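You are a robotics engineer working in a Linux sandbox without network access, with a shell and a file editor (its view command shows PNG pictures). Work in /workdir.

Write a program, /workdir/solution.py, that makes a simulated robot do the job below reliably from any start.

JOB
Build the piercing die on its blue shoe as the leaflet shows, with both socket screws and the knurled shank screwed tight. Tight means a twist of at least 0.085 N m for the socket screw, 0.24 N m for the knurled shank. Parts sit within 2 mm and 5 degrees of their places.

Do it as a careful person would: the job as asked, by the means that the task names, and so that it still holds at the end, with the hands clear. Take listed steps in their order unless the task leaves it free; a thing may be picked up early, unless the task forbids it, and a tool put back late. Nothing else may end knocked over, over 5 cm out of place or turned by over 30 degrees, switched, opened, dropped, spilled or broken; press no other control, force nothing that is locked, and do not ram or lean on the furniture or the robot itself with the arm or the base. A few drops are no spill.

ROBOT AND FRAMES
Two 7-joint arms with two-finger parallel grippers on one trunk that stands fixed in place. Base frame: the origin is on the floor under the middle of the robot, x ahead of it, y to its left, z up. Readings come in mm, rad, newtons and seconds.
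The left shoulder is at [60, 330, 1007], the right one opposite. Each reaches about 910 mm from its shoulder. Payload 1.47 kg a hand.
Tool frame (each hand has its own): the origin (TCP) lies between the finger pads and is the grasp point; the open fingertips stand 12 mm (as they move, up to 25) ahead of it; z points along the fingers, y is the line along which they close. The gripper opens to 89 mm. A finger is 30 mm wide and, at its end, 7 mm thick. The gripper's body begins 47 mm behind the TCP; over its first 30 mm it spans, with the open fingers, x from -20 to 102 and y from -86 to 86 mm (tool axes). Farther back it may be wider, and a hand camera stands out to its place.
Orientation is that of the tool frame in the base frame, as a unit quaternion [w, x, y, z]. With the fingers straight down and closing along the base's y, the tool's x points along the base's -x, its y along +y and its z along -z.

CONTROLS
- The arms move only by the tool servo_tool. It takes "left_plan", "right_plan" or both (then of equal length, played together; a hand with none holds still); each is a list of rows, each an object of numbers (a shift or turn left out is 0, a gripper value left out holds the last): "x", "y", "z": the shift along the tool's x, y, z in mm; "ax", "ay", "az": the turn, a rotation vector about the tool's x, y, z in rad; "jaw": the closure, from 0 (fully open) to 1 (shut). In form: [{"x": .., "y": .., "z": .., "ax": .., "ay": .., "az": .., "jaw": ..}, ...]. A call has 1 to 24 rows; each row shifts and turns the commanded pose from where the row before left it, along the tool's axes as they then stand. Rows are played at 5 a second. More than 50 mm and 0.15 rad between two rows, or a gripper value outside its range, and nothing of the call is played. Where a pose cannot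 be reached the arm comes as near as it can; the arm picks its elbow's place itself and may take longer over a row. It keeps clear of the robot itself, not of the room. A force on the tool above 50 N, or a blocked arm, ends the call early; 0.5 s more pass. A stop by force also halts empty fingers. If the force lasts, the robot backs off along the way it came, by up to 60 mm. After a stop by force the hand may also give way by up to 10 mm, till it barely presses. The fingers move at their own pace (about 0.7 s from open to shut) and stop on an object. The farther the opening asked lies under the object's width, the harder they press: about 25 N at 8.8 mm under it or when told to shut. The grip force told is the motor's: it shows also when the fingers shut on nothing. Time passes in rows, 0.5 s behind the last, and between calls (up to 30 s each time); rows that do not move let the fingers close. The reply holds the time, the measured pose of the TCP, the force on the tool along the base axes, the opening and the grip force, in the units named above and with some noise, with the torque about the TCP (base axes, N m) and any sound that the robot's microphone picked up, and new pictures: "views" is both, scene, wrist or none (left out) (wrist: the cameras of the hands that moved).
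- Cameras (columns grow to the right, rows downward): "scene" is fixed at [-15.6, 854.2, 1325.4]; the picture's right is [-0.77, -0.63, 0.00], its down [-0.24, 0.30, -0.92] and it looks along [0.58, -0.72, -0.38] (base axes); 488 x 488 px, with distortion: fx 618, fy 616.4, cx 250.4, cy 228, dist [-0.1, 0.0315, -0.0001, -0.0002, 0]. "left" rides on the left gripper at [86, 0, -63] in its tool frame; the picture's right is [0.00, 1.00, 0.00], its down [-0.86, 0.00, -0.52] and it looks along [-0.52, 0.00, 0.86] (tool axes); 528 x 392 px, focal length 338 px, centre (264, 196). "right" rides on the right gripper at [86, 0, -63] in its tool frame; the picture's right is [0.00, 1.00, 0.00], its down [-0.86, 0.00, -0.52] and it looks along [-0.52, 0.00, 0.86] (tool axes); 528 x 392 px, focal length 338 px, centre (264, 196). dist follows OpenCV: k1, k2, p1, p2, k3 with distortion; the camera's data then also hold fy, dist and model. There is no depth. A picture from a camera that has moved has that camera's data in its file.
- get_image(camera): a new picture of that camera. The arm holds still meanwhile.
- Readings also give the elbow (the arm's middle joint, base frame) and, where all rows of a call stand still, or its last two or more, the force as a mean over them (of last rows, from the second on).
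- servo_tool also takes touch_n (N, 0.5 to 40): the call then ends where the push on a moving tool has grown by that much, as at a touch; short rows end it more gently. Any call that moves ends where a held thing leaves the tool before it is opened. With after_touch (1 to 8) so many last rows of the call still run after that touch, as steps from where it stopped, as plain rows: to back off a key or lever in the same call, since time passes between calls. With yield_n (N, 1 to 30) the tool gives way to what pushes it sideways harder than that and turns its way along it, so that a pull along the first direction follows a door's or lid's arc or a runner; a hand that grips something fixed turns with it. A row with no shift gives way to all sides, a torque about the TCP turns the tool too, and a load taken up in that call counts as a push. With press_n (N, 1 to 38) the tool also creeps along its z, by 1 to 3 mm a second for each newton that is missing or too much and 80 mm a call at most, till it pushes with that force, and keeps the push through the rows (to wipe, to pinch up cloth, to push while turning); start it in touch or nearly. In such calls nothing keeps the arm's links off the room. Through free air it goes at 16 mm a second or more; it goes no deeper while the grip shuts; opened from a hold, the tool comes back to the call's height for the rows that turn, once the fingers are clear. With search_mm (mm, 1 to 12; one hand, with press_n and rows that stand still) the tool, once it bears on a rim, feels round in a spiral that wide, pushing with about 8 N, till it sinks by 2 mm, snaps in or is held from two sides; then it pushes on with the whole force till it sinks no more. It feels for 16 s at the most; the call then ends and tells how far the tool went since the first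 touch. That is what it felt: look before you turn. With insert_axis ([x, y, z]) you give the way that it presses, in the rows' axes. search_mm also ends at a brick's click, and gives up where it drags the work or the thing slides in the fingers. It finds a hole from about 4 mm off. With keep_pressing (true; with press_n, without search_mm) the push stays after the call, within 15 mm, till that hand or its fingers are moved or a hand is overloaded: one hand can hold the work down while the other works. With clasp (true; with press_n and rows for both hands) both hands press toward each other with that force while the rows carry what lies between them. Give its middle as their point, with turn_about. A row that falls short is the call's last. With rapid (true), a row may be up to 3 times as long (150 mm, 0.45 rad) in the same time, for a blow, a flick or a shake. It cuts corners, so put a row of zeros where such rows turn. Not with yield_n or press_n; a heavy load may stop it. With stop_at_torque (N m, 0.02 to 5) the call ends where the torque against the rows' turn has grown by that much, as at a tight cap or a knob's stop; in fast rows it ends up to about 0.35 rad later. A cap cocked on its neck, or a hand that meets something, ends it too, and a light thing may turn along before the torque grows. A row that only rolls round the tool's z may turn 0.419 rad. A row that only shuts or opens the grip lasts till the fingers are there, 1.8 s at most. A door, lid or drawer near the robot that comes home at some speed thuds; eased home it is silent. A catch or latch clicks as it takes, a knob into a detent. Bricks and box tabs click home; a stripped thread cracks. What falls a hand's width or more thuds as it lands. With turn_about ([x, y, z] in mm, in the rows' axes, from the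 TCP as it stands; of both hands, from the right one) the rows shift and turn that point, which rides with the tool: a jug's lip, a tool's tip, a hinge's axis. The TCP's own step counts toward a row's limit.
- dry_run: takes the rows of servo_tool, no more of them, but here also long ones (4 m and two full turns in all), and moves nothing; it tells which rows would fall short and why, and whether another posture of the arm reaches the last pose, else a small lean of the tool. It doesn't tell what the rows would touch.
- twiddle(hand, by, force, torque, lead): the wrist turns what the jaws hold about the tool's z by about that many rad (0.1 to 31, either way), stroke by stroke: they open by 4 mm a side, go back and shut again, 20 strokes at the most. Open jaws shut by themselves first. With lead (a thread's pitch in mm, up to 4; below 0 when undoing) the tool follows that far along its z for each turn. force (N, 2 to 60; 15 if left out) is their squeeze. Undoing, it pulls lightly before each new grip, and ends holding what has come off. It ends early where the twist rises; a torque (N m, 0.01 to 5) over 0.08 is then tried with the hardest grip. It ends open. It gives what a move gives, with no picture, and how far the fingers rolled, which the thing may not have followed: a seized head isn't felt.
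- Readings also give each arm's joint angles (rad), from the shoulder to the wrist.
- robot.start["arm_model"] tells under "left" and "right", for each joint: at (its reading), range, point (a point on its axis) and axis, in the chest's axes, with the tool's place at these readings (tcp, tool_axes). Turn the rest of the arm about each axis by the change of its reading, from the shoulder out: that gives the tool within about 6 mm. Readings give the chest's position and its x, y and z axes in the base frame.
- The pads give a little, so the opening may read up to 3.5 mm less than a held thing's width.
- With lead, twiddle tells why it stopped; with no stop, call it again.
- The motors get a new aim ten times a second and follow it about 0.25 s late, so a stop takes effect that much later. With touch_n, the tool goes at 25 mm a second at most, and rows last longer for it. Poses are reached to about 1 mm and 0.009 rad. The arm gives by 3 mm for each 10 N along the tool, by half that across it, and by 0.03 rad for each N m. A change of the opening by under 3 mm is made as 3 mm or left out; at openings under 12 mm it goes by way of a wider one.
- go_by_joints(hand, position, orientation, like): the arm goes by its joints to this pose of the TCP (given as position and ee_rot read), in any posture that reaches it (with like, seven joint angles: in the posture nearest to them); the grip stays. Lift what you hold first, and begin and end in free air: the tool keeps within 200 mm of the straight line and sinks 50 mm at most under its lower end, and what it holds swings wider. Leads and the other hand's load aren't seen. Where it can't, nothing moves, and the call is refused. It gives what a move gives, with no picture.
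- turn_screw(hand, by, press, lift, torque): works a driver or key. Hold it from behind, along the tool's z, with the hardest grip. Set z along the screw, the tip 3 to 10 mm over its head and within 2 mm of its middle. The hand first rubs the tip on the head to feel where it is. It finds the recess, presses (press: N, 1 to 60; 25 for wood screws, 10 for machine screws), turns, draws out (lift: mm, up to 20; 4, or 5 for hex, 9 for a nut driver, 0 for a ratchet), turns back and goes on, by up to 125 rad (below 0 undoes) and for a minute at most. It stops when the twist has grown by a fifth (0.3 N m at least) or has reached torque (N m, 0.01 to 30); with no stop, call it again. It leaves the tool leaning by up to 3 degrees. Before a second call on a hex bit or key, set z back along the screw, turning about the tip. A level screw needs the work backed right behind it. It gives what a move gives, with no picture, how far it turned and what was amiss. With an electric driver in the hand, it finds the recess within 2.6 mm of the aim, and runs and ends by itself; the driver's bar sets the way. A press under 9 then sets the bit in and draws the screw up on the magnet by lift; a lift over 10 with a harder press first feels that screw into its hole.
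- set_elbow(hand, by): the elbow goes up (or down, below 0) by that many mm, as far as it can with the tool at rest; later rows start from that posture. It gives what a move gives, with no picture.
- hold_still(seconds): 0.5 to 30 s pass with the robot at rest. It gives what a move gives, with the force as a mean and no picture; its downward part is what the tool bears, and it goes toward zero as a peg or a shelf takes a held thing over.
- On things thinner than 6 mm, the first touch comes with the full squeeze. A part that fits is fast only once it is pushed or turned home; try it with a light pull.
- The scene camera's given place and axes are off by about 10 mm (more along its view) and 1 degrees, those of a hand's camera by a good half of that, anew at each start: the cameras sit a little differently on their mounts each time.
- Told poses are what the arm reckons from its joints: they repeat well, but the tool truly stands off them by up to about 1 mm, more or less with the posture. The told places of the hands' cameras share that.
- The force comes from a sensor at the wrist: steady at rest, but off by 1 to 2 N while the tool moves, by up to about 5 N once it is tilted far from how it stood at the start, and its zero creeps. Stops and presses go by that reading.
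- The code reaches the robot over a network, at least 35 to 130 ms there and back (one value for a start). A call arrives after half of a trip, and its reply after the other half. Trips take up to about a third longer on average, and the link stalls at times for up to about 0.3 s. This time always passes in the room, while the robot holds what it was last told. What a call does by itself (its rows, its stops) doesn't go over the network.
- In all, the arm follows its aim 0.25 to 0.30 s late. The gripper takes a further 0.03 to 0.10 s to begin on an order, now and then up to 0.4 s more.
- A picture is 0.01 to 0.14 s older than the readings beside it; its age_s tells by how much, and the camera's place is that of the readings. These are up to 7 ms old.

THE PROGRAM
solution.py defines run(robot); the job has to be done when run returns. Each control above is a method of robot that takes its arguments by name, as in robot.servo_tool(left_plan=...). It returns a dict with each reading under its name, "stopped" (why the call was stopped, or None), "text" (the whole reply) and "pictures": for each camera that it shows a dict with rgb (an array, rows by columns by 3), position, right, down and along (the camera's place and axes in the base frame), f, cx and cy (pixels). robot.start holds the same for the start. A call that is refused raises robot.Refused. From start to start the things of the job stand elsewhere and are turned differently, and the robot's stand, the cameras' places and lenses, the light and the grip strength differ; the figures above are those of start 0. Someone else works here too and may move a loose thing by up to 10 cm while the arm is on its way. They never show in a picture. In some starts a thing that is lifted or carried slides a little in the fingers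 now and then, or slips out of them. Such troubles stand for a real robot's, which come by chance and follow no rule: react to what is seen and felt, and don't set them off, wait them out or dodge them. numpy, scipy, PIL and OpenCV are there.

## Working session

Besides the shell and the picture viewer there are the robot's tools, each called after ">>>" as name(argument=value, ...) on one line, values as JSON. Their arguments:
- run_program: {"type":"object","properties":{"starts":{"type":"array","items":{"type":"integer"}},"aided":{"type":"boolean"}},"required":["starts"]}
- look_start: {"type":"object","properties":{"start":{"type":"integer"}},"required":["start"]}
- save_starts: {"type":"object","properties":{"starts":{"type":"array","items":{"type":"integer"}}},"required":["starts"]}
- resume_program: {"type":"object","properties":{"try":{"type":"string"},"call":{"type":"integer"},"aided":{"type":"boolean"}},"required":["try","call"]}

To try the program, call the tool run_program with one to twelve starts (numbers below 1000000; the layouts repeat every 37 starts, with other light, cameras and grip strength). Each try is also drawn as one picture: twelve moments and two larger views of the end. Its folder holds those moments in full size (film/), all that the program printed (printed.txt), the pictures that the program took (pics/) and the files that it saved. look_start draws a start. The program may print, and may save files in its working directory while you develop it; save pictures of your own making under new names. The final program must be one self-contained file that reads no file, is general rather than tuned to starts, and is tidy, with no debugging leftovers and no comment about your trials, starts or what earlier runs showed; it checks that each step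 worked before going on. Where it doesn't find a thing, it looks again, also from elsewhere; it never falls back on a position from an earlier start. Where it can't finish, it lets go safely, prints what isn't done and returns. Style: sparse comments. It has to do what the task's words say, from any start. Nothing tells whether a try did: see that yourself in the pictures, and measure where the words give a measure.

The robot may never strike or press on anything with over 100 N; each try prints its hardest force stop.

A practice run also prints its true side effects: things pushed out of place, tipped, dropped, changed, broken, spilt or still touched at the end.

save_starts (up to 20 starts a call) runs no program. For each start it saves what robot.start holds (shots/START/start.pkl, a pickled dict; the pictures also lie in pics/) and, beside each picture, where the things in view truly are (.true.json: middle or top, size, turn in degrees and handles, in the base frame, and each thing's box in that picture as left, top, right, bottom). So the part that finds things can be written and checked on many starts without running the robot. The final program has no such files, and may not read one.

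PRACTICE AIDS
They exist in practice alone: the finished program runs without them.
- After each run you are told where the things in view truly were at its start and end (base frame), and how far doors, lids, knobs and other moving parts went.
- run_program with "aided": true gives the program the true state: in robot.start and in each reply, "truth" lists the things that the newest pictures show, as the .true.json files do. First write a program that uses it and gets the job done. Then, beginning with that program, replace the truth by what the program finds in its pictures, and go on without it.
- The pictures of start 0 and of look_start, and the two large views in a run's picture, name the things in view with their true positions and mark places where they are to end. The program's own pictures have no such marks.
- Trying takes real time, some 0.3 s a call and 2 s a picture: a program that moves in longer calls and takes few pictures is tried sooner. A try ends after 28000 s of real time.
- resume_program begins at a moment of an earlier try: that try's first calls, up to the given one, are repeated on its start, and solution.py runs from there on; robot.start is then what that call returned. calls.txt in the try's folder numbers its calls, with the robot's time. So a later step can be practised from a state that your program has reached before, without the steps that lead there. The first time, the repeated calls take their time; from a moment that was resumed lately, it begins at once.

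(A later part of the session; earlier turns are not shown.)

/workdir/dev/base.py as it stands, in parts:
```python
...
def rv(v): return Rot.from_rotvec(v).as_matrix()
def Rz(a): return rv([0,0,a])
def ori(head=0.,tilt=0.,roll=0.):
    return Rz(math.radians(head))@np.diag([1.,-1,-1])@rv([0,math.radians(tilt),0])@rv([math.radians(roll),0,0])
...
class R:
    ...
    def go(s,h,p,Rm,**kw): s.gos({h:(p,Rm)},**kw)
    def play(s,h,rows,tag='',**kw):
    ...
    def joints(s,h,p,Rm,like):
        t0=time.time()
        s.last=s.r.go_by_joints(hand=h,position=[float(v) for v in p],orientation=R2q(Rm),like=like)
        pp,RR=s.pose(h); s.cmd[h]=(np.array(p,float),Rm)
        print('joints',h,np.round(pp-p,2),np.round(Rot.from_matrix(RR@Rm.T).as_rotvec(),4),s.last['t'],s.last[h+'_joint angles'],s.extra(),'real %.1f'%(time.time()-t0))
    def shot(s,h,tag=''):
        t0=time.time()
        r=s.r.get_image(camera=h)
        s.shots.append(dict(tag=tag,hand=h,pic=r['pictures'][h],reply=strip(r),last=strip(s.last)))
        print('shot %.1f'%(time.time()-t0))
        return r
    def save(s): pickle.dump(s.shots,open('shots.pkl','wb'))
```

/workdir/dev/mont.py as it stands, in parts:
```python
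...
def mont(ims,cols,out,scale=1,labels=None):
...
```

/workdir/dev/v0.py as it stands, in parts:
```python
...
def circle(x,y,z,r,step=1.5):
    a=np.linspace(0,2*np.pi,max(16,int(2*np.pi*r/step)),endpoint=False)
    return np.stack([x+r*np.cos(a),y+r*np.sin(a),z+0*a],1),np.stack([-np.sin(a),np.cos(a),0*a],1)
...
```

View /workdir/pics/a.png

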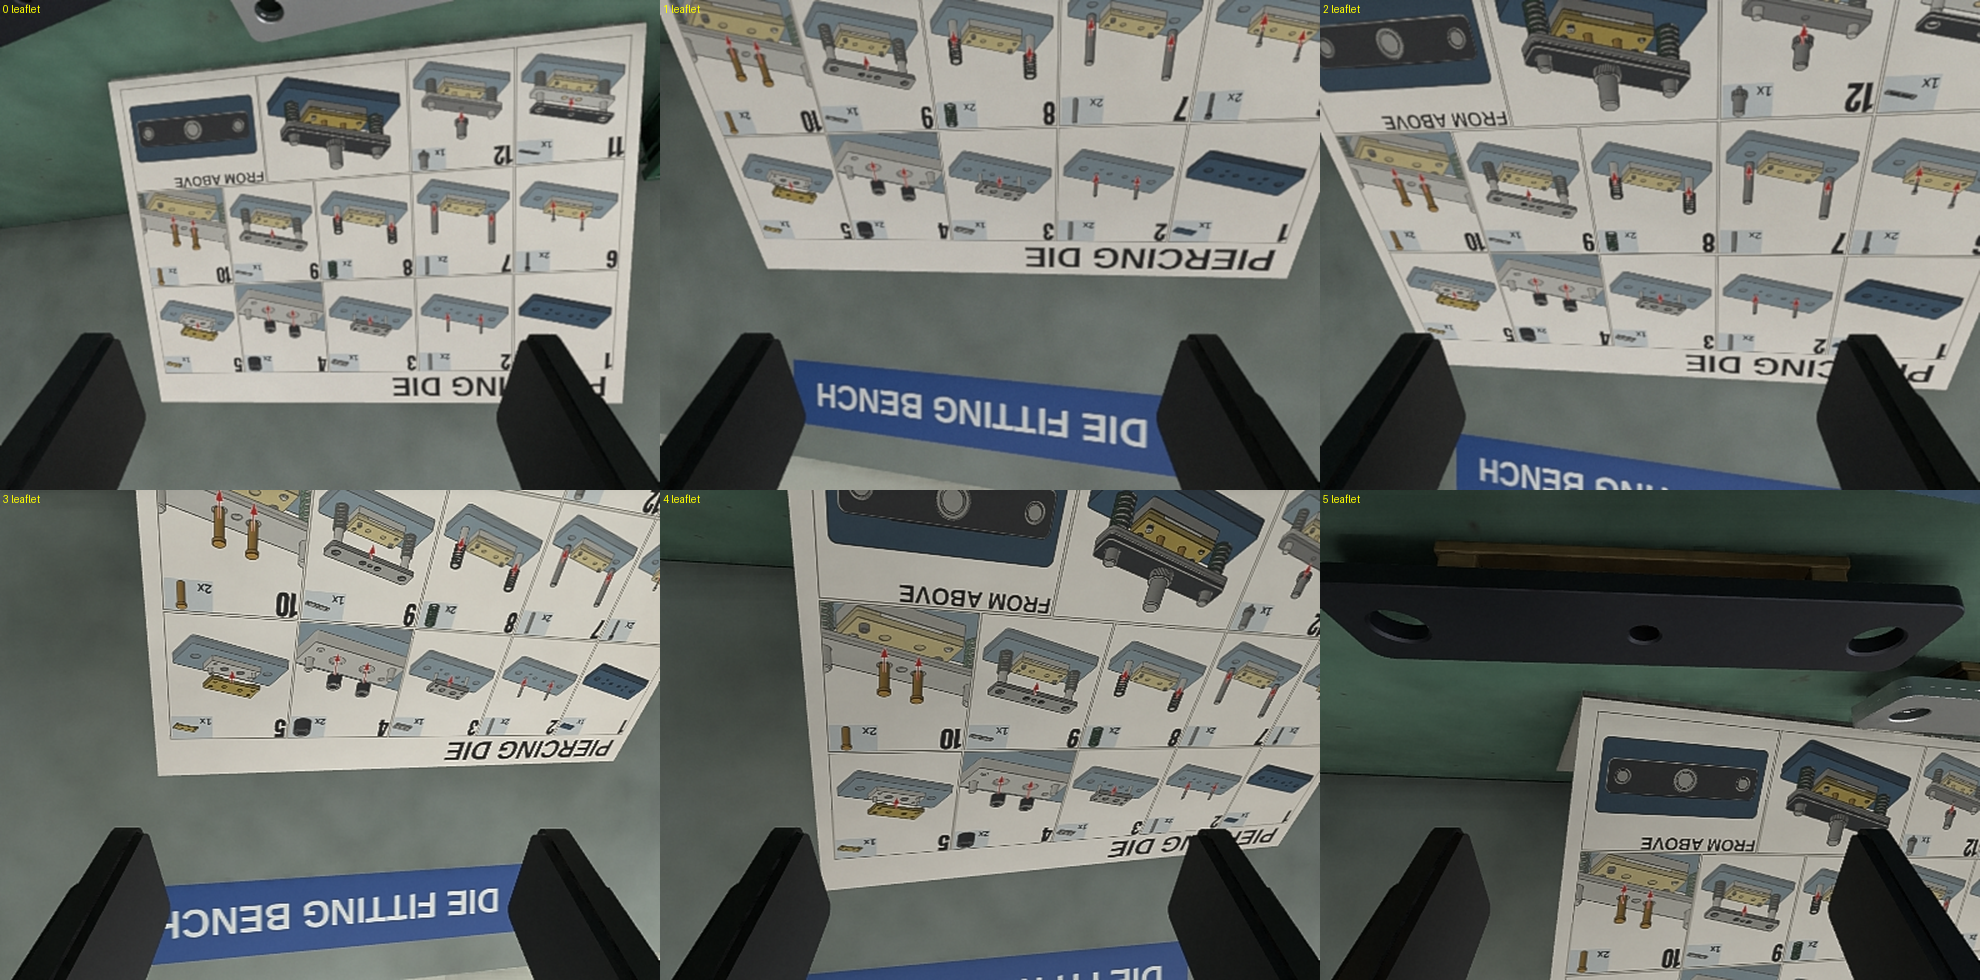

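```bash
cd /workdir; cat > dev/lay.py <<'E'
import json,glob,numpy as np,pickle
def things(s):
    T={}
    for f in glob.glob(f'/workdir/shots/{s}/pics/*.true.json'):
        for t in json.load(open(f))['things']:
            T[(t['name'],tuple(t['centre']))]=t
    D={}
    for k,t in T.items(): D.setdefault(k[0],[]).append(t['centre'][:2]+[t['yaw']])
    return D
def racks(D):
    out={}
    P=np.array(D['guide pillar']); a=np.radians(P[0,2]); v=np.array([-np.sin(a),np.cos(a)])
    out['L']=list(P[:,:2].mean(0)-30*v)+[P[0,2]]
    P=np.array(D['piercing punch']); a=np.radians(P[0,2]); u=np.array([np.cos(a),np.sin(a)]); v=np.array([-np.sin(a),np.cos(a)])
    out['R']=list(P[:,:2].mean(0)+30*v+22.5*u)+[P[0,2]]
    return out
if __name__=='__main__':
    import cv2
    ims=[]
    for s in range(37):
        D=things(s); K=racks(D)
        im=np.full((460//2*1+10,800//2,3),255,'u1')
        def px(x,y): return (int((380-y)/2),int((960-x)/2))
        def box(c,l,w,col):
            a=np.radians(c[2]); u=np.array([np.cos(a),np.sin(a)]); v=np.array([-u[1],u[0]])
            cv2.polylines(im,[np.array([px(*(np.array(c[:2])+i*l/2*u+j*w/2*v)) for i,j in((1,1),(1,-1),(-1,-1),(-1,1))])],True,col,1,cv2.LINE_AA)
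        box([710,-50,-90],230,100,(0,0,255)); box(K['L'],135,100,(200,120,0)); box(K['R'],135,100,(200,120,0))
        box(D['punch plate'][0],210,46,(120,120,120)); box(D['backing plate'][0],210,46,(0,0,0))
        box(D['die block'][0],116,48,(120,120,120)); box(D['stripper bridge'][0],116,48,(200,180,0))
        a=np.radians(K['R'][2]); u=np.array([np.cos(a),np.sin(a)]); v=np.array([-u[1],u[0]])
        box(list(np.array(K['R'][:2])-30*u+30*v)+[K['R'][2]],58,16,(255,0,0))
        for n,r,c in(('guide pillar',9,(90,90,90)),('die spring',13,(0,160,0)),('die bush',8,(0,0,0)),('steel dowel',4,(90,90,90)),('piercing punch',7,(200,180,0)),('socket screw',5,(0,0,0))):
            for p in D.get(n,[]): cv2.circle(im,px(*p[:2]),int(r/2+.5),c,-1,cv2.LINE_AA)
        cv2.putText(im,str(s),(3,15),0,0.5,(0,0,0)); im[-1]=0; im[:,-1]=0
        ims.append(im)
    from mont import mont
    mont(ims,5,'/workdir/pics/a.png')
E
cd dev; python3 lay.py
```

```text
(no output)
```

View /workdir/pics/a.png

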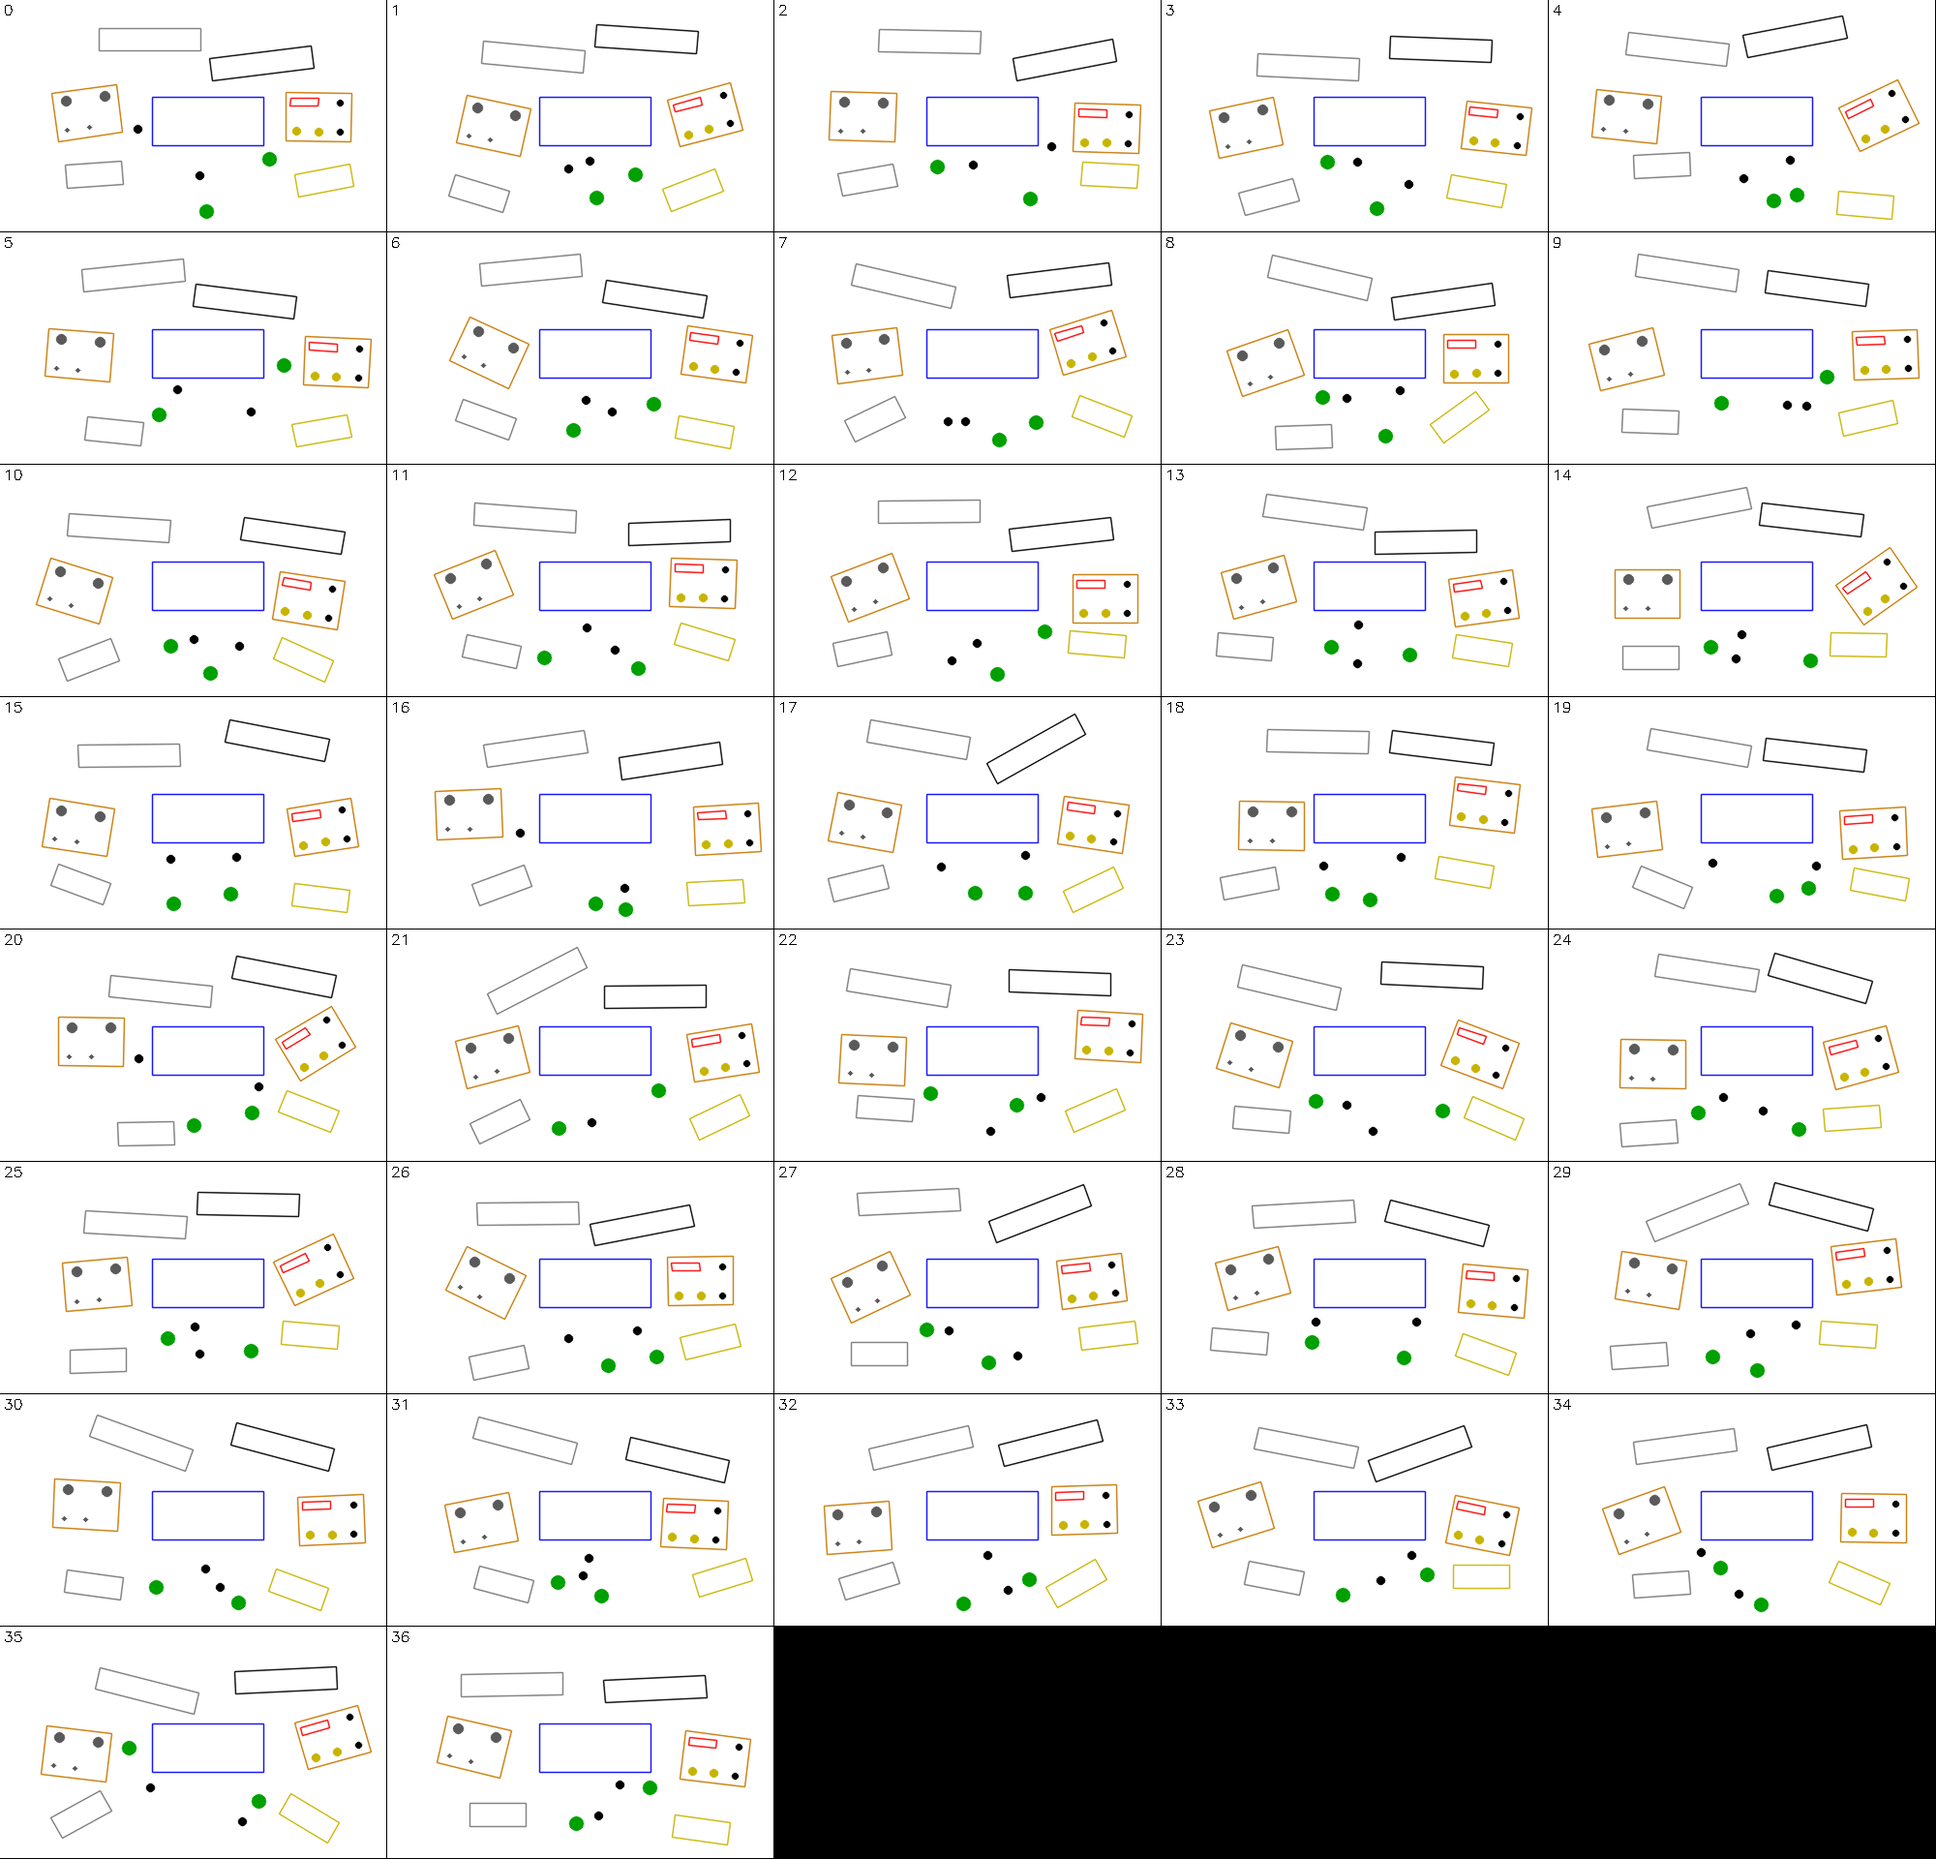

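```bash
cd /workdir; cat > dev/log.py <<'E'
import builtins
_f=open('log.txt','w')
def print(*a): builtins.print(*a,file=_f); _f.flush()
def tru(r,name): return [t for t in r.get('truth',[]) if t['name']==name]
S_={'left':np.array([60,330,1007.]),'right':np.array([60,-330,1007.])}
def slack(h,p,Rm):
    d=S_[h]-(np.array(p)-246.8*Rm[:,2]); a=d@Rm[:,2]; b=np.sqrt(d@d-a*a)
    return 648.8-np.hypot(a,b-76)
E
cat dev/base.py dev/log.py > solution.py; cat >> solution.py <<'E'
def run(robot):
    a=R(robot)
    like=[0.3,0.2,0.0,1.9,0.0,0.8,0.0]
    B=tru(robot.start,'backing plate')[0]; c=np.array(B['centre']); yaw=B['yaw']
    print(B)
    a.joints('left',[460,330,1020],ori(0,0),like)
    a.joints('right',[560,-260,1020],ori(0,20),like)
    u=np.array([math.cos(math.radians(yaw)),math.sin(math.radians(yaw)),0]); v=np.array([-u[1],u[0],0]); Z=np.array([0,0,1.])
    h='right'
    def look(tag):
        r=a.shot(h,tag); print(tag,[(t['name'],t['centre'],t['yaw'],t['tilt']) for t in r.get('truth',[]) if 'plate' in t['name']])
    def grasp(roll,tilt,skew=0,zt=750):
        Rm=Rz(math.radians(skew))@rv(-v*0+u*0)@rv(np.array([0,-1.,0])*0)@rv(u*math.radians(roll))@ori(yaw+180,tilt)
        low=Rm@[-15,0,21.]
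        p=np.array([c[0],c[1],zt-low[2]]); p[:2]-=(Rm@[-5,0,13.])[:2]
        print('slack',slack(h,p,Rm),Rm[:,2])
        a.go(h,p+[-60,0,130],Rm,jaw=0.25)
        a.go(h,p+[0,0,40],Rm)
        a.go(h,p,Rm,touch_n=6,pad=1,views='both',tag='down')
        a.play(h,[{'jaw':1.0},{},{},{}],views='both',tag='shut')
        a.last=robot.hold_still(seconds=1); print(a.last[h+'_ft_force'],a.last[h+'_torque'])
        a.go(h,p+[0,0,40],Rm,step=10,pad=2,views='both',tag='up')
        print([(t['name'],t['centre'],t['yaw'],t['tilt']) for t in a.last.get('truth',[]) if 'plate' in t['name']])
        a.last=robot.hold_still(seconds=2); print(a.last[h+'_ft_force'],a.last[h+'_torque'],a.last[h+'_width'])
        a.go(h,p+[-100,0,140],Rm,pad=2,views='both',tag='carry')
        a.go(h,[600,-100,950],Rm,pad=2,views='both',tag='carry')
        a.last=robot.hold_still(seconds=10); print(a.last[h+'_ft_force'],a.last[h+'_torque'],a.last[h+'_width'])
        look('held'); a.shot('scene')
    def hook(pt,head,tilt,jaw,d,tipz=755):
        Rm=ori(head,tilt); tip=25-13*(1-jaw)**2.6
        p=np.array([pt[0],pt[1],tipz])-Rm@[-15,0,tip]
        print('slack',slack(h,p,Rm))
        a.go(h,p+[-60,0,130],Rm,jaw=jaw)
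        a.go(h,p+[0,0,20],Rm,pad=1,views='both',tag='above')
        a.go(h,p,Rm,touch_n=4,pad=1,views='both',tag='down')
        p=a.cmd[h][0]
        for k in range(1,7):
            a.go(h,p+np.array(d)*k/6,Rm,step=4,**({'views':'both','tag':'drag'} if k%3==0 else {}))
        a.go(h,p+d+[-10,0,120],Rm,jaw=0)
        a.go(h,[780,-200,930],ori(0,36),pad=1)
        look('after')
    key=(int(c[0]),int(c[1]))
    if key==(800,-166):
        for hd,jaw in((-51,0),(39,0),(-51,1),(-51,0.4)):
            a.go('left',[360,390,1000],ori(hd,0),jaw=jaw,pad=5); a.shot('scene','profile')
        grasp(0,0) if 0 else grasp(10,10)
    elif key==(817,-126): grasp(15,25)
    elif key==(828,-206): grasp(18,0)
    elif key==(822,-173): grasp(0,35,skew=-35)
    elif key==(840,-170): hook(c-85*u,15,45,1.0,np.array([-50,0,0.]))
    elif key==(850,-179): hook(c+30*v,yaw+90,45,0.0,-55*v)
    elif key==(853,-169): hook(c+30*v,yaw+90,45,0.0,-55*v)
    elif key==(833,-189): hook(c-85*u,15,45,1.0,-u*1+np.array([-20,40,0.]))
    a.save()
E
python3 -c "
exec(open('solution.py').read())
u=np.array([0,-1.,0]);print_=builtins.print
print_((rv(u*math.radians(10))@ori(90,10))[:,2])"; rm -f log.txt
```

```text
[ 0.17101007  0.17364818 -0.96984631]
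```

>>> run_program(starts=[13,5,16,6,19,34,27,28], aided=true)

```text
start 13: the program ran to its end; ended at 49 s after 22 calls; force stops 0; side effects: none; picture: runs/007_start13/film.png
truly, at the start (base frame, mm): die block middle [584.0, 208.0, 747.0], turned -95.0 degrees; stripper bridge middle [576.0, -283.0, 746.0], turned -99.0 degrees; punch plate middle [862.0, 63.0, 758.0], turned -98.0 degrees; backing plate middle [800.0, -166.0, 757.0], turned -89.0 degrees; guide pillar middle [725.0, 226.0, 796.0], turned -75.0 degrees; die spring middle [583.0, 30.0, 765.0], turned -116.0 degrees; steel dowel middle [666.0, 215.0, 768.0], turned -75.0 degrees; die bush middle [549.0, -25.0, 747.0], turned -125.0 degrees; piercing punch middle [647.0, -246.0, 765.0], turned -82.0 degrees; guide pillar middle [747.0, 149.0, 796.0], turned -75.0 degrees; die spring middle [568.0, -132.0, 765.0], turned -72.0 degrees; steel dowel middle [678.0, 172.0, 768.0], turned -75.0 degrees; die bush middle [630.0, -27.0, 747.0], turned -72.0 degrees; piercing punch middle [654.0, -290.0, 765.0], turned -82.0 degrees; socket screw middle [660.0, -335.0, 765.0], turned -82.0 degrees; socket screw middle [720.0, -326.0, 765.0], turned -82.0 degrees
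truly, at the end (base frame, mm): die block middle [584.0, 208.0, 747.0], turned -95.0 degrees; stripper bridge middle [576.0, -283.0, 746.0], turned -99.0 degrees; punch plate middle [862.0, 63.0, 758.0], turned -98.0 degrees; backing plate middle [844.0, -161.0, 750.0], turned -89.0 degrees; guide pillar middle [725.0, 226.0, 796.0], turned -75.0 degrees; die spring middle [583.0, 30.0, 765.0], turned -116.0 degrees; steel dowel middle [666.0, 215.0, 768.0], turned -75.0 degrees; die bush middle [549.0, -25.0, 747.0], turned -125.0 degrees; guide pillar middle [747.0, 149.0, 796.0], turned -75.0 degrees; die spring middle [568.0, -132.0, 765.0], turned -72.0 degrees; steel dowel middle [678.0, 172.0, 768.0], turned -75.0 degrees; die bush middle [630.0, -27.0, 747.0], turned -72.0 degrees; socket screw middle [720.0, -326.0, 765.0], turned -82.0 degrees; knurled shank middle [690.0, 128.0, 780.0], turned -75.0 degrees; hex key middle [709.0, -252.0, 802.0], turned -82.0 degrees; die shoe middle [710.0, -50.0, 751.0], turned -90.0 degrees

start 5: the program ran to its end; ended at 37 s after 14 calls; force stops 0; side effects: ds backing is still touched; picture: runs/007_start5/film.png
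truly, at the start (base frame, mm): die block middle [549.0, 144.0, 747.0], turned -96.0 degrees; stripper bridge middle [550.0, -285.0, 746.0], turned -80.0 degrees; punch plate middle [871.0, 104.0, 758.0], turned -84.0 degrees; backing plate middle [817.0, -126.0, 757.0], turned -97.0 degrees; guide pillar middle [739.0, 253.0, 796.0], turned -95.0 degrees; die spring middle [583.0, 52.0, 765.0], turned -102.0 degrees; steel dowel middle [680.0, 263.0, 768.0], turned -95.0 degrees; die bush middle [636.0, 14.0, 747.0], turned -103.0 degrees; piercing punch middle [664.0, -270.0, 765.0], turned -93.0 degrees; guide pillar middle [733.0, 174.0, 796.0], turned -95.0 degrees; die spring middle [686.0, -207.0, 765.0], turned -83.0 degrees; steel dowel middle [676.0, 219.0, 768.0], turned -95.0 degrees; die bush middle [589.0, -138.0, 747.0], turned -118.0 degrees; piercing punch middle [662.0, -315.0, 765.0], turned -93.0 degrees; socket screw middle [660.0, -360.0, 765.0], turned -93.0 degrees; socket screw middle [720.0, -363.0, 765.0], turned -93.0 degrees
truly, at the end (base frame, mm): die block middle [549.0, 144.0, 747.0], turned -96.0 degrees; stripper bridge middle [550.0, -285.0, 746.0], turned -80.0 degrees; punch plate middle [871.0, 104.0, 758.0], turned -84.0 degrees; backing plate middle [605.0, -100.0, 931.0], turned -97.0 degrees; guide pillar middle [739.0, 253.0, 796.0], turned -95.0 degrees; die spring middle [583.0, 52.0, 765.0], turned -102.0 degrees; steel dowel middle [680.0, 263.0, 768.0], turned -95.0 degrees; die bush middle [636.0, 14.0, 747.0], turned -103.0 degrees; guide pillar middle [733.0, 174.0, 796.0], turned -95.0 degrees; die spring middle [686.0, -207.0, 765.0], turned -83.0 degrees; steel dowel middle [676.0, 219.0, 768.0], turned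 -95.0 degrees; knurled shank middle [672.0, 174.0, 780.0], turned -95.0 degrees; die shoe middle [710.0, -50.0, 751.0], turned -90.0 degrees; plate rest middle [819.0, -126.0, 746.0], turned -97.0 degrees; pin block middle [692.0, -317.0, 767.0], turned -93.0 degrees; pin block middle [706.0, 216.0, 751.0], turned -95.0 degrees

start 16: the program ran to its end; ended at 36 s after 14 calls; force stops 0; side effects: ds backing is still touched; picture: runs/007_start16/film.png
truly, at the start (base frame, mm): die block middle [571.0, 143.0, 747.0], turned -70.0 degrees; stripper bridge middle [556.0, -299.0, 746.0], turned -87.0 degrees; punch plate middle [853.0, 73.0, 758.0], turned -82.0 degrees; backing plate middle [828.0, -206.0, 757.0], turned -81.0 degrees; guide pillar middle [747.0, 252.0, 796.0], turned -88.0 degrees; die spring middle [533.0, -50.0, 765.0], turned -113.0 degrees; steel dowel middle [687.0, 255.0, 768.0], turned -88.0 degrees; die bush middle [679.0, 105.0, 747.0], turned -76.0 degrees; piercing punch middle [655.0, -279.0, 765.0], turned -87.0 degrees; guide pillar middle [749.0, 172.0, 796.0], turned -88.0 degrees; die spring middle [522.0, -112.0, 765.0], turned -85.0 degrees; steel dowel middle [688.0, 210.0, 768.0], turned -88.0 degrees; die bush middle [565.0, -111.0, 747.0], turned -117.0 degrees; piercing punch middle [657.0, -324.0, 765.0], turned -87.0 degrees; socket screw middle [660.0, -369.0, 765.0], turned -87.0 degrees; socket screw middle [720.0, -365.0, 765.0], turned -87.0 degrees
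truly, at the end (base frame, mm): die block middle [571.0, 143.0, 747.0], turned -70.0 degrees; stripper bridge middle [556.0, -299.0, 746.0], turned -87.0 degrees; punch plate middle [853.0, 73.0, 758.0], turned -82.0 degrees; backing plate middle [605.0, -105.0, 935.0], turned -81.0 degrees; guide pillar middle [747.0, 252.0, 796.0], turned -88.0 degrees; die spring middle [533.0, -50.0, 765.0], turned -113.0 degrees; steel dowel middle [687.0, 255.0, 768.0], turned -88.0 degrees; die bush middle [679.0, 105.0, 747.0], turned -76.0 degrees; piercing punch middle [655.0, -279.0, 765.0], turned -87.0 degrees; guide pillar middle [749.0, 172.0, 796.0], turned -88.0 degrees; die spring middle [522.0, -112.0, 765.0], turned -85.0 degrees; steel dowel middle [688.0, 210.0, 768.0], turned -88.0 degrees; die bush middle [565.0, -111.0, 747.0], turned -117.0 degrees; piercing punch middle [657.0, -324.0, 765.0], turned -87.0 degrees; socket screw middle [720.0, -365.0, 765.0], turned -87.0 degrees; knurled shank middle [689.0, 166.0, 780.0], turned -88.0 degrees

start 6: the program ran to its end; ended at 36 s after 14 calls; force stops 0; side effects: none; picture: runs/007_start6/film.png
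truly, at the start (base frame, mm): die block middle [573.0, 176.0, 747.0], turned -110.0 degrees; stripper bridge middle [547.0, -276.0, 746.0], turned -101.0 degrees; punch plate middle [882.0, 83.0, 758.0], turned -85.0 degrees; backing plate middle [822.0, -173.0, 757.0], turned -99.0 degrees; guide pillar middle [756.0, 192.0, 796.0], turned -115.0 degrees; die spring middle [552.0, -5.0, 765.0], turned -56.0 degrees; steel dowel middle [704.0, 222.0, 768.0], turned -115.0 degrees; die bush middle [613.0, -31.0, 747.0], turned -83.0 degrees; piercing punch middle [684.0, -252.0, 765.0], turned -98.0 degrees; guide pillar middle [722.0, 120.0, 796.0], turned -115.0 degrees; die spring middle [606.0, -171.0, 765.0], turned -79.0 degrees; steel dowel middle [685.0, 182.0, 768.0], turned -115.0 degrees; die bush middle [590.0, -84.0, 747.0], turned -98.0 degrees; piercing punch middle [678.0, -297.0, 765.0], turned -98.0 degrees; socket screw middle [672.0, -341.0, 765.0], turned -98.0 degrees; socket screw middle [732.0, -349.0, 765.0], turned -98.0 degrees
truly, at the end (base frame, mm): die block middle [573.0, 176.0, 747.0], turned -110.0 degrees; stripper bridge middle [547.0, -276.0, 746.0], turned -101.0 degrees; punch plate middle [882.0, 83.0, 758.0], turned -85.0 degrees; backing plate middle [822.0, -173.0, 757.0], turned -99.0 degrees; guide pillar middle [756.0, 192.0, 796.0], turned -115.0 degrees; die spring middle [552.0, -5.0, 765.0], turned -56.0 degrees; steel dowel middle [704.0, 222.0, 768.0], turned -115.0 degrees; die bush middle [613.0, -31.0, 747.0], turned -83.0 degrees; piercing punch middle [684.0, -253.0, 765.0], turned -98.0 degrees; guide pillar middle [722.0, 120.0, 796.0], turned -115.0 degrees; die spring middle [606.0, -171.0, 765.0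], turned -79.0 degrees; steel dowel middle [685.0, 182.0, 768.0], turned -115.0 degrees; die bush middle [590.0, -84.0, 747.0], turned -98.0 degrees; piercing punch middle [678.0, -298.0, 765.0], turned -98.0 degrees; socket screw middle [672.0, -342.0, 765.0], turned -98.0 degrees; socket screw middle [731.0, -351.0, 765.0], turned -98.0 degrees

start 19: the program ran to its end; ended at 25 s after 14 calls; force stops 0; side effects: none; picture: runs/007_start19/film.png
truly, at the start (base frame, mm): die block middle [567.0, 145.0, 747.0], turned -113.0 degrees; stripper bridge middle [573.0, -304.0, 746.0], turned -101.0 degrees; punch plate middle [855.0, 69.0, 758.0], turned -100.0 degrees; backing plate middle [840.0, -170.0, 757.0], turned -97.0 degrees; guide pillar middle [712.0, 261.0, 796.0], turned -83.0 degrees; die spring middle [550.0, -91.0, 765.0], turned -66.0 degrees; steel dowel middle [652.0, 259.0, 768.0], turned -83.0 degrees; die bush middle [617.0, 42.0, 747.0], turned -70.0 degrees; piercing punch middle [646.0, -248.0, 765.0], turned -87.0 degrees; guide pillar middle [721.0, 182.0, 796.0], turned -83.0 degrees; die spring middle [565.0, -156.0, 765.0], turned -101.0 degrees; steel dowel middle [657.0, 215.0, 768.0], turned -83.0 degrees; die bush middle [612.0, -173.0, 747.0], turned -81.0 degrees; piercing punch middle [649.0, -293.0, 765.0], turned -87.0 degrees; socket screw middle [651.0, -338.0, 765.0], turned -87.0 degrees; socket screw middle [711.0, -335.0, 765.0], turned -87.0 degrees
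truly, at the end (base frame, mm): die block middle [567.0, 145.0, 747.0], turned -113.0 degrees; stripper bridge middle [573.0, -304.0, 746.0], turned -101.0 degrees; punch plate middle [855.0, 69.0, 758.0], turned -100.0 degrees; backing plate middle [821.0, -169.0, 757.0], turned -80.0 degrees; guide pillar middle [712.0, 261.0, 796.0], turned -83.0 degrees; die spring middle [550.0, -91.0, 765.0], turned -66.0 degrees; steel dowel middle [652.0, 259.0, 768.0], turned -83.0 degrees; die bush middle [617.0, 42.0, 747.0], turned -70.0 degrees; piercing punch middle [646.0, -248.0, 765.0], turned -87.0 degrees; guide pillar middle [721.0, 182.0, 796.0], turned -83.0 degrees; die spring middle [565.0, -156.0, 765.0], turned -101.0 degrees; steel dowel middle [657.0, 215.0, 768.0], turned -83.0 degrees; die bush middle [612.0, -173.0, 747.0], turned -81.0 degrees; piercing punch middle [649.0, -293.0, 765.0], turned -87.0 degrees; socket screw middle [651.0, -338.0, 765.0], turned -87.0 degrees; socket screw middle [711.0, -335.0, 765.0], turned -87.0 degrees

start 34: the program ran to its end; ended at 24 s after 14 calls; force stops 0; side effects: none; picture: runs/007_start34/film.png
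truly, at the start (base frame, mm): die block middle [567.0, 147.0, 747.0], turned -86.0 degrees; stripper bridge middle [570.0, -262.0, 746.0], turned -114.0 degrees; punch plate middle [852.0, 98.0, 758.0], turned -82.0 degrees; backing plate middle [850.0, -179.0, 757.0], turned -77.0 degrees; guide pillar middle [713.0, 236.0, 796.0], turned -70.0 degrees; die spring middle [601.0, 26.0, 765.0], turned -83.0 degrees; steel dowel middle [655.0, 220.0, 768.0], turned -70.0 degrees; die bush middle [633.0, 66.0, 747.0], turned -85.0 degrees; piercing punch middle [676.0, -246.0, 765.0], turned -91.0 degrees; guide pillar middle [741.0, 161.0, 796.0], turned -70.0 degrees; die spring middle [526.0, -58.0, 765.0], turned -82.0 degrees; steel dowel middle [671.0, 177.0, 768.0], turned -70.0 degrees; die bush middle [548.0, -13.0, 747.0], turned -97.0 degrees; piercing punch middle [674.0, -291.0, 765.0], turned -91.0 degrees; socket screw middle [673.0, -336.0, 765.0], turned -91.0 degrees; socket screw middle [733.0, -337.0, 765.0], turned -91.0 degrees
truly, at the end (base frame, mm): die block middle [567.0, 147.0, 747.0], turned -86.0 degrees; stripper bridge middle [570.0, -262.0, 746.0], turned -114.0 degrees; punch plate middle [852.0, 98.0, 758.0], turned -82.0 degrees; backing plate middle [806.0, -190.0, 744.0], turned -78.0 degrees; guide pillar middle [713.0, 236.0, 796.0], turned -70.0 degrees; die spring middle [601.0, 26.0, 765.0], turned -83.0 degrees; steel dowel middle [655.0, 220.0, 768.0], turned -70.0 degrees; die bush middle [633.0, 66.0, 747.0], turned -85.0 degrees; piercing punch middle [676.0, -246.0, 765.0], turned -92.0 degrees; guide pillar middle [741.0, 161.0, 796.0], turned -70.0 degrees; die spring middle [526.0, -58.0, 765.0], turned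 -82.0 degrees; steel dowel middle [671.0, 177.0, 768.0], turned -70.0 degrees; die bush middle [548.0, -13.0, 747.0], turned -97.0 degrees; piercing punch middle [674.0, -291.0, 765.0], turned -92.0 degrees; socket screw middle [673.0, -336.0, 765.0], turned -92.0 degrees; socket screw middle [733.0, -338.0, 765.0], turned -92.0 degrees

start 27: the program ran to its end; ended at 23 s after 14 calls; force stops 0; side effects: none; picture: runs/007_start27/film.png
truly, at the start (base frame, mm): die block middle [563.0, 163.0, 747.0], turned -90.0 degrees; stripper bridge middle [601.0, -310.0, 746.0], turned -83.0 degrees; punch plate middle [877.0, 102.0, 758.0], turned -87.0 degrees; backing plate middle [853.0, -169.0, 757.0], turned -69.0 degrees; guide pillar middle [712.0, 229.0, 796.0], turned -65.0 degrees; die spring middle [613.0, 66.0, 765.0], turned -100.0 degrees; steel dowel middle [655.0, 208.0, 768.0], turned -65.0 degrees; die bush middle [611.0, 20.0, 747.0], turned -111.0 degrees; piercing punch middle [678.0, -235.0, 765.0], turned -83.0 degrees; guide pillar middle [746.0, 157.0, 796.0], turned -65.0 degrees; die spring middle [545.0, -62.0, 765.0], turned -64.0 degrees; steel dowel middle [674.0, 168.0, 768.0], turned -65.0 degrees; die bush middle [559.0, -122.0, 747.0], turned -96.0 degrees; piercing punch middle [684.0, -279.0, 765.0], turned -83.0 degrees; socket screw middle [689.0, -324.0, 765.0], turned -83.0 degrees; socket screw middle [748.0, -317.0, 765.0], turned -83.0 degrees
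truly, at the end (base frame, mm): die block middle [563.0, 163.0, 747.0], turned -90.0 degrees; stripper bridge middle [601.0, -310.0, 746.0], turned -83.0 degrees; punch plate middle [877.0, 102.0, 758.0], turned -87.0 degrees; backing plate middle [804.0, -192.0, 750.0], turned -77.0 degrees; guide pillar middle [712.0, 229.0, 796.0], turned -65.0 degrees; die spring middle [613.0, 66.0, 765.0], turned -100.0 degrees; steel dowel middle [655.0, 208.0, 768.0], turned -65.0 degrees; die bush middle [611.0, 20.0, 747.0], turned -111.0 degrees; piercing punch middle [664.0, -243.0, 765.0], turned -82.0 degrees; guide pillar middle [746.0, 157.0, 796.0], turned -65.0 degrees; die spring middle [545.0, -62.0, 765.0], turned -64.0 degrees; steel dowel middle [674.0, 168.0, 768.0], turned -65.0 degrees; die bush middle [559.0, -122.0, 747.0], turned -96.0 degrees; piercing punch middle [671.0, -287.0, 765.0], turned -81.0 degrees; knurled shank middle [693.0, 127.0, 780.0], turned -65.0 degrees; hex key middle [726.0, -249.0, 802.0], turned 0.0 degrees

start 28: the program ran to its end; ended at 25 s after 14 calls; force stops 0; side effects: none; picture: runs/007_start28/film.png
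truly, at the start (base frame, mm): die block middle [589.0, 219.0, 747.0], turned -95.0 degrees; stripper bridge middle [562.0, -290.0, 746.0], turned -110.0 degrees; punch plate middle [852.0, 86.0, 758.0], turned -87.0 degrees; backing plate middle [833.0, -189.0, 757.0], turned -104.0 degrees; guide pillar middle [738.0, 237.0, 796.0], turned -75.0 degrees; die spring middle [588.0, 70.0, 765.0], turned -79.0 degrees; steel dowel middle [679.0, 227.0, 768.0], turned -75.0 degrees; die bush middle [630.0, 62.0, 747.0], turned -81.0 degrees; piercing punch middle [667.0, -258.0, 765.0], turned -95.0 degrees; guide pillar middle [759.0, 160.0, 796.0], turned -75.0 degrees; die spring middle [555.0, -121.0, 765.0], turned -67.0 degrees; steel dowel middle [690.0, 183.0, 768.0], turned -75.0 degrees; die bush middle [630.0, -147.0, 747.0], turned -64.0 degrees; piercing punch middle [663.0, -303.0, 765.0], turned -95.0 degrees; socket screw middle [659.0, -348.0, 765.0], turned -95.0 degrees; socket screw middle [719.0, -353.0, 765.0], turned -95.0 degrees
truly, at the end (base frame, mm): die block middle [589.0, 219.0, 747.0], turned -95.0 degrees; stripper bridge middle [562.0, -290.0, 746.0], turned -110.0 degrees; punch plate middle [852.0, 86.0, 758.0], turned -87.0 degrees; backing plate middle [829.0, -151.0, 757.0], turned -93.0 degrees; guide pillar middle [738.0, 237.0, 796.0], turned -75.0 degrees; die spring middle [588.0, 70.0, 765.0], turned -79.0 degrees; steel dowel middle [679.0, 227.0, 768.0], turned -75.0 degrees; die bush middle [630.0, 62.0, 747.0], turned -81.0 degrees; piercing punch middle [667.0, -258.0, 765.0], turned -95.0 degrees; guide pillar middle [759.0, 160.0, 796.0], turned -75.0 degrees; die spring middle [555.0, -121.0, 765.0], turned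 -67.0 degrees; steel dowel middle [690.0, 183.0, 768.0], turned -75.0 degrees; die bush middle [630.0, -147.0, 747.0], turned -64.0 degrees; piercing punch middle [663.0, -303.0, 765.0], turned -95.0 degrees; socket screw middle [659.0, -348.0, 765.0], turned -95.0 degrees; socket screw middle [719.0, -353.0, 765.0], turned -95.0 degrees
```

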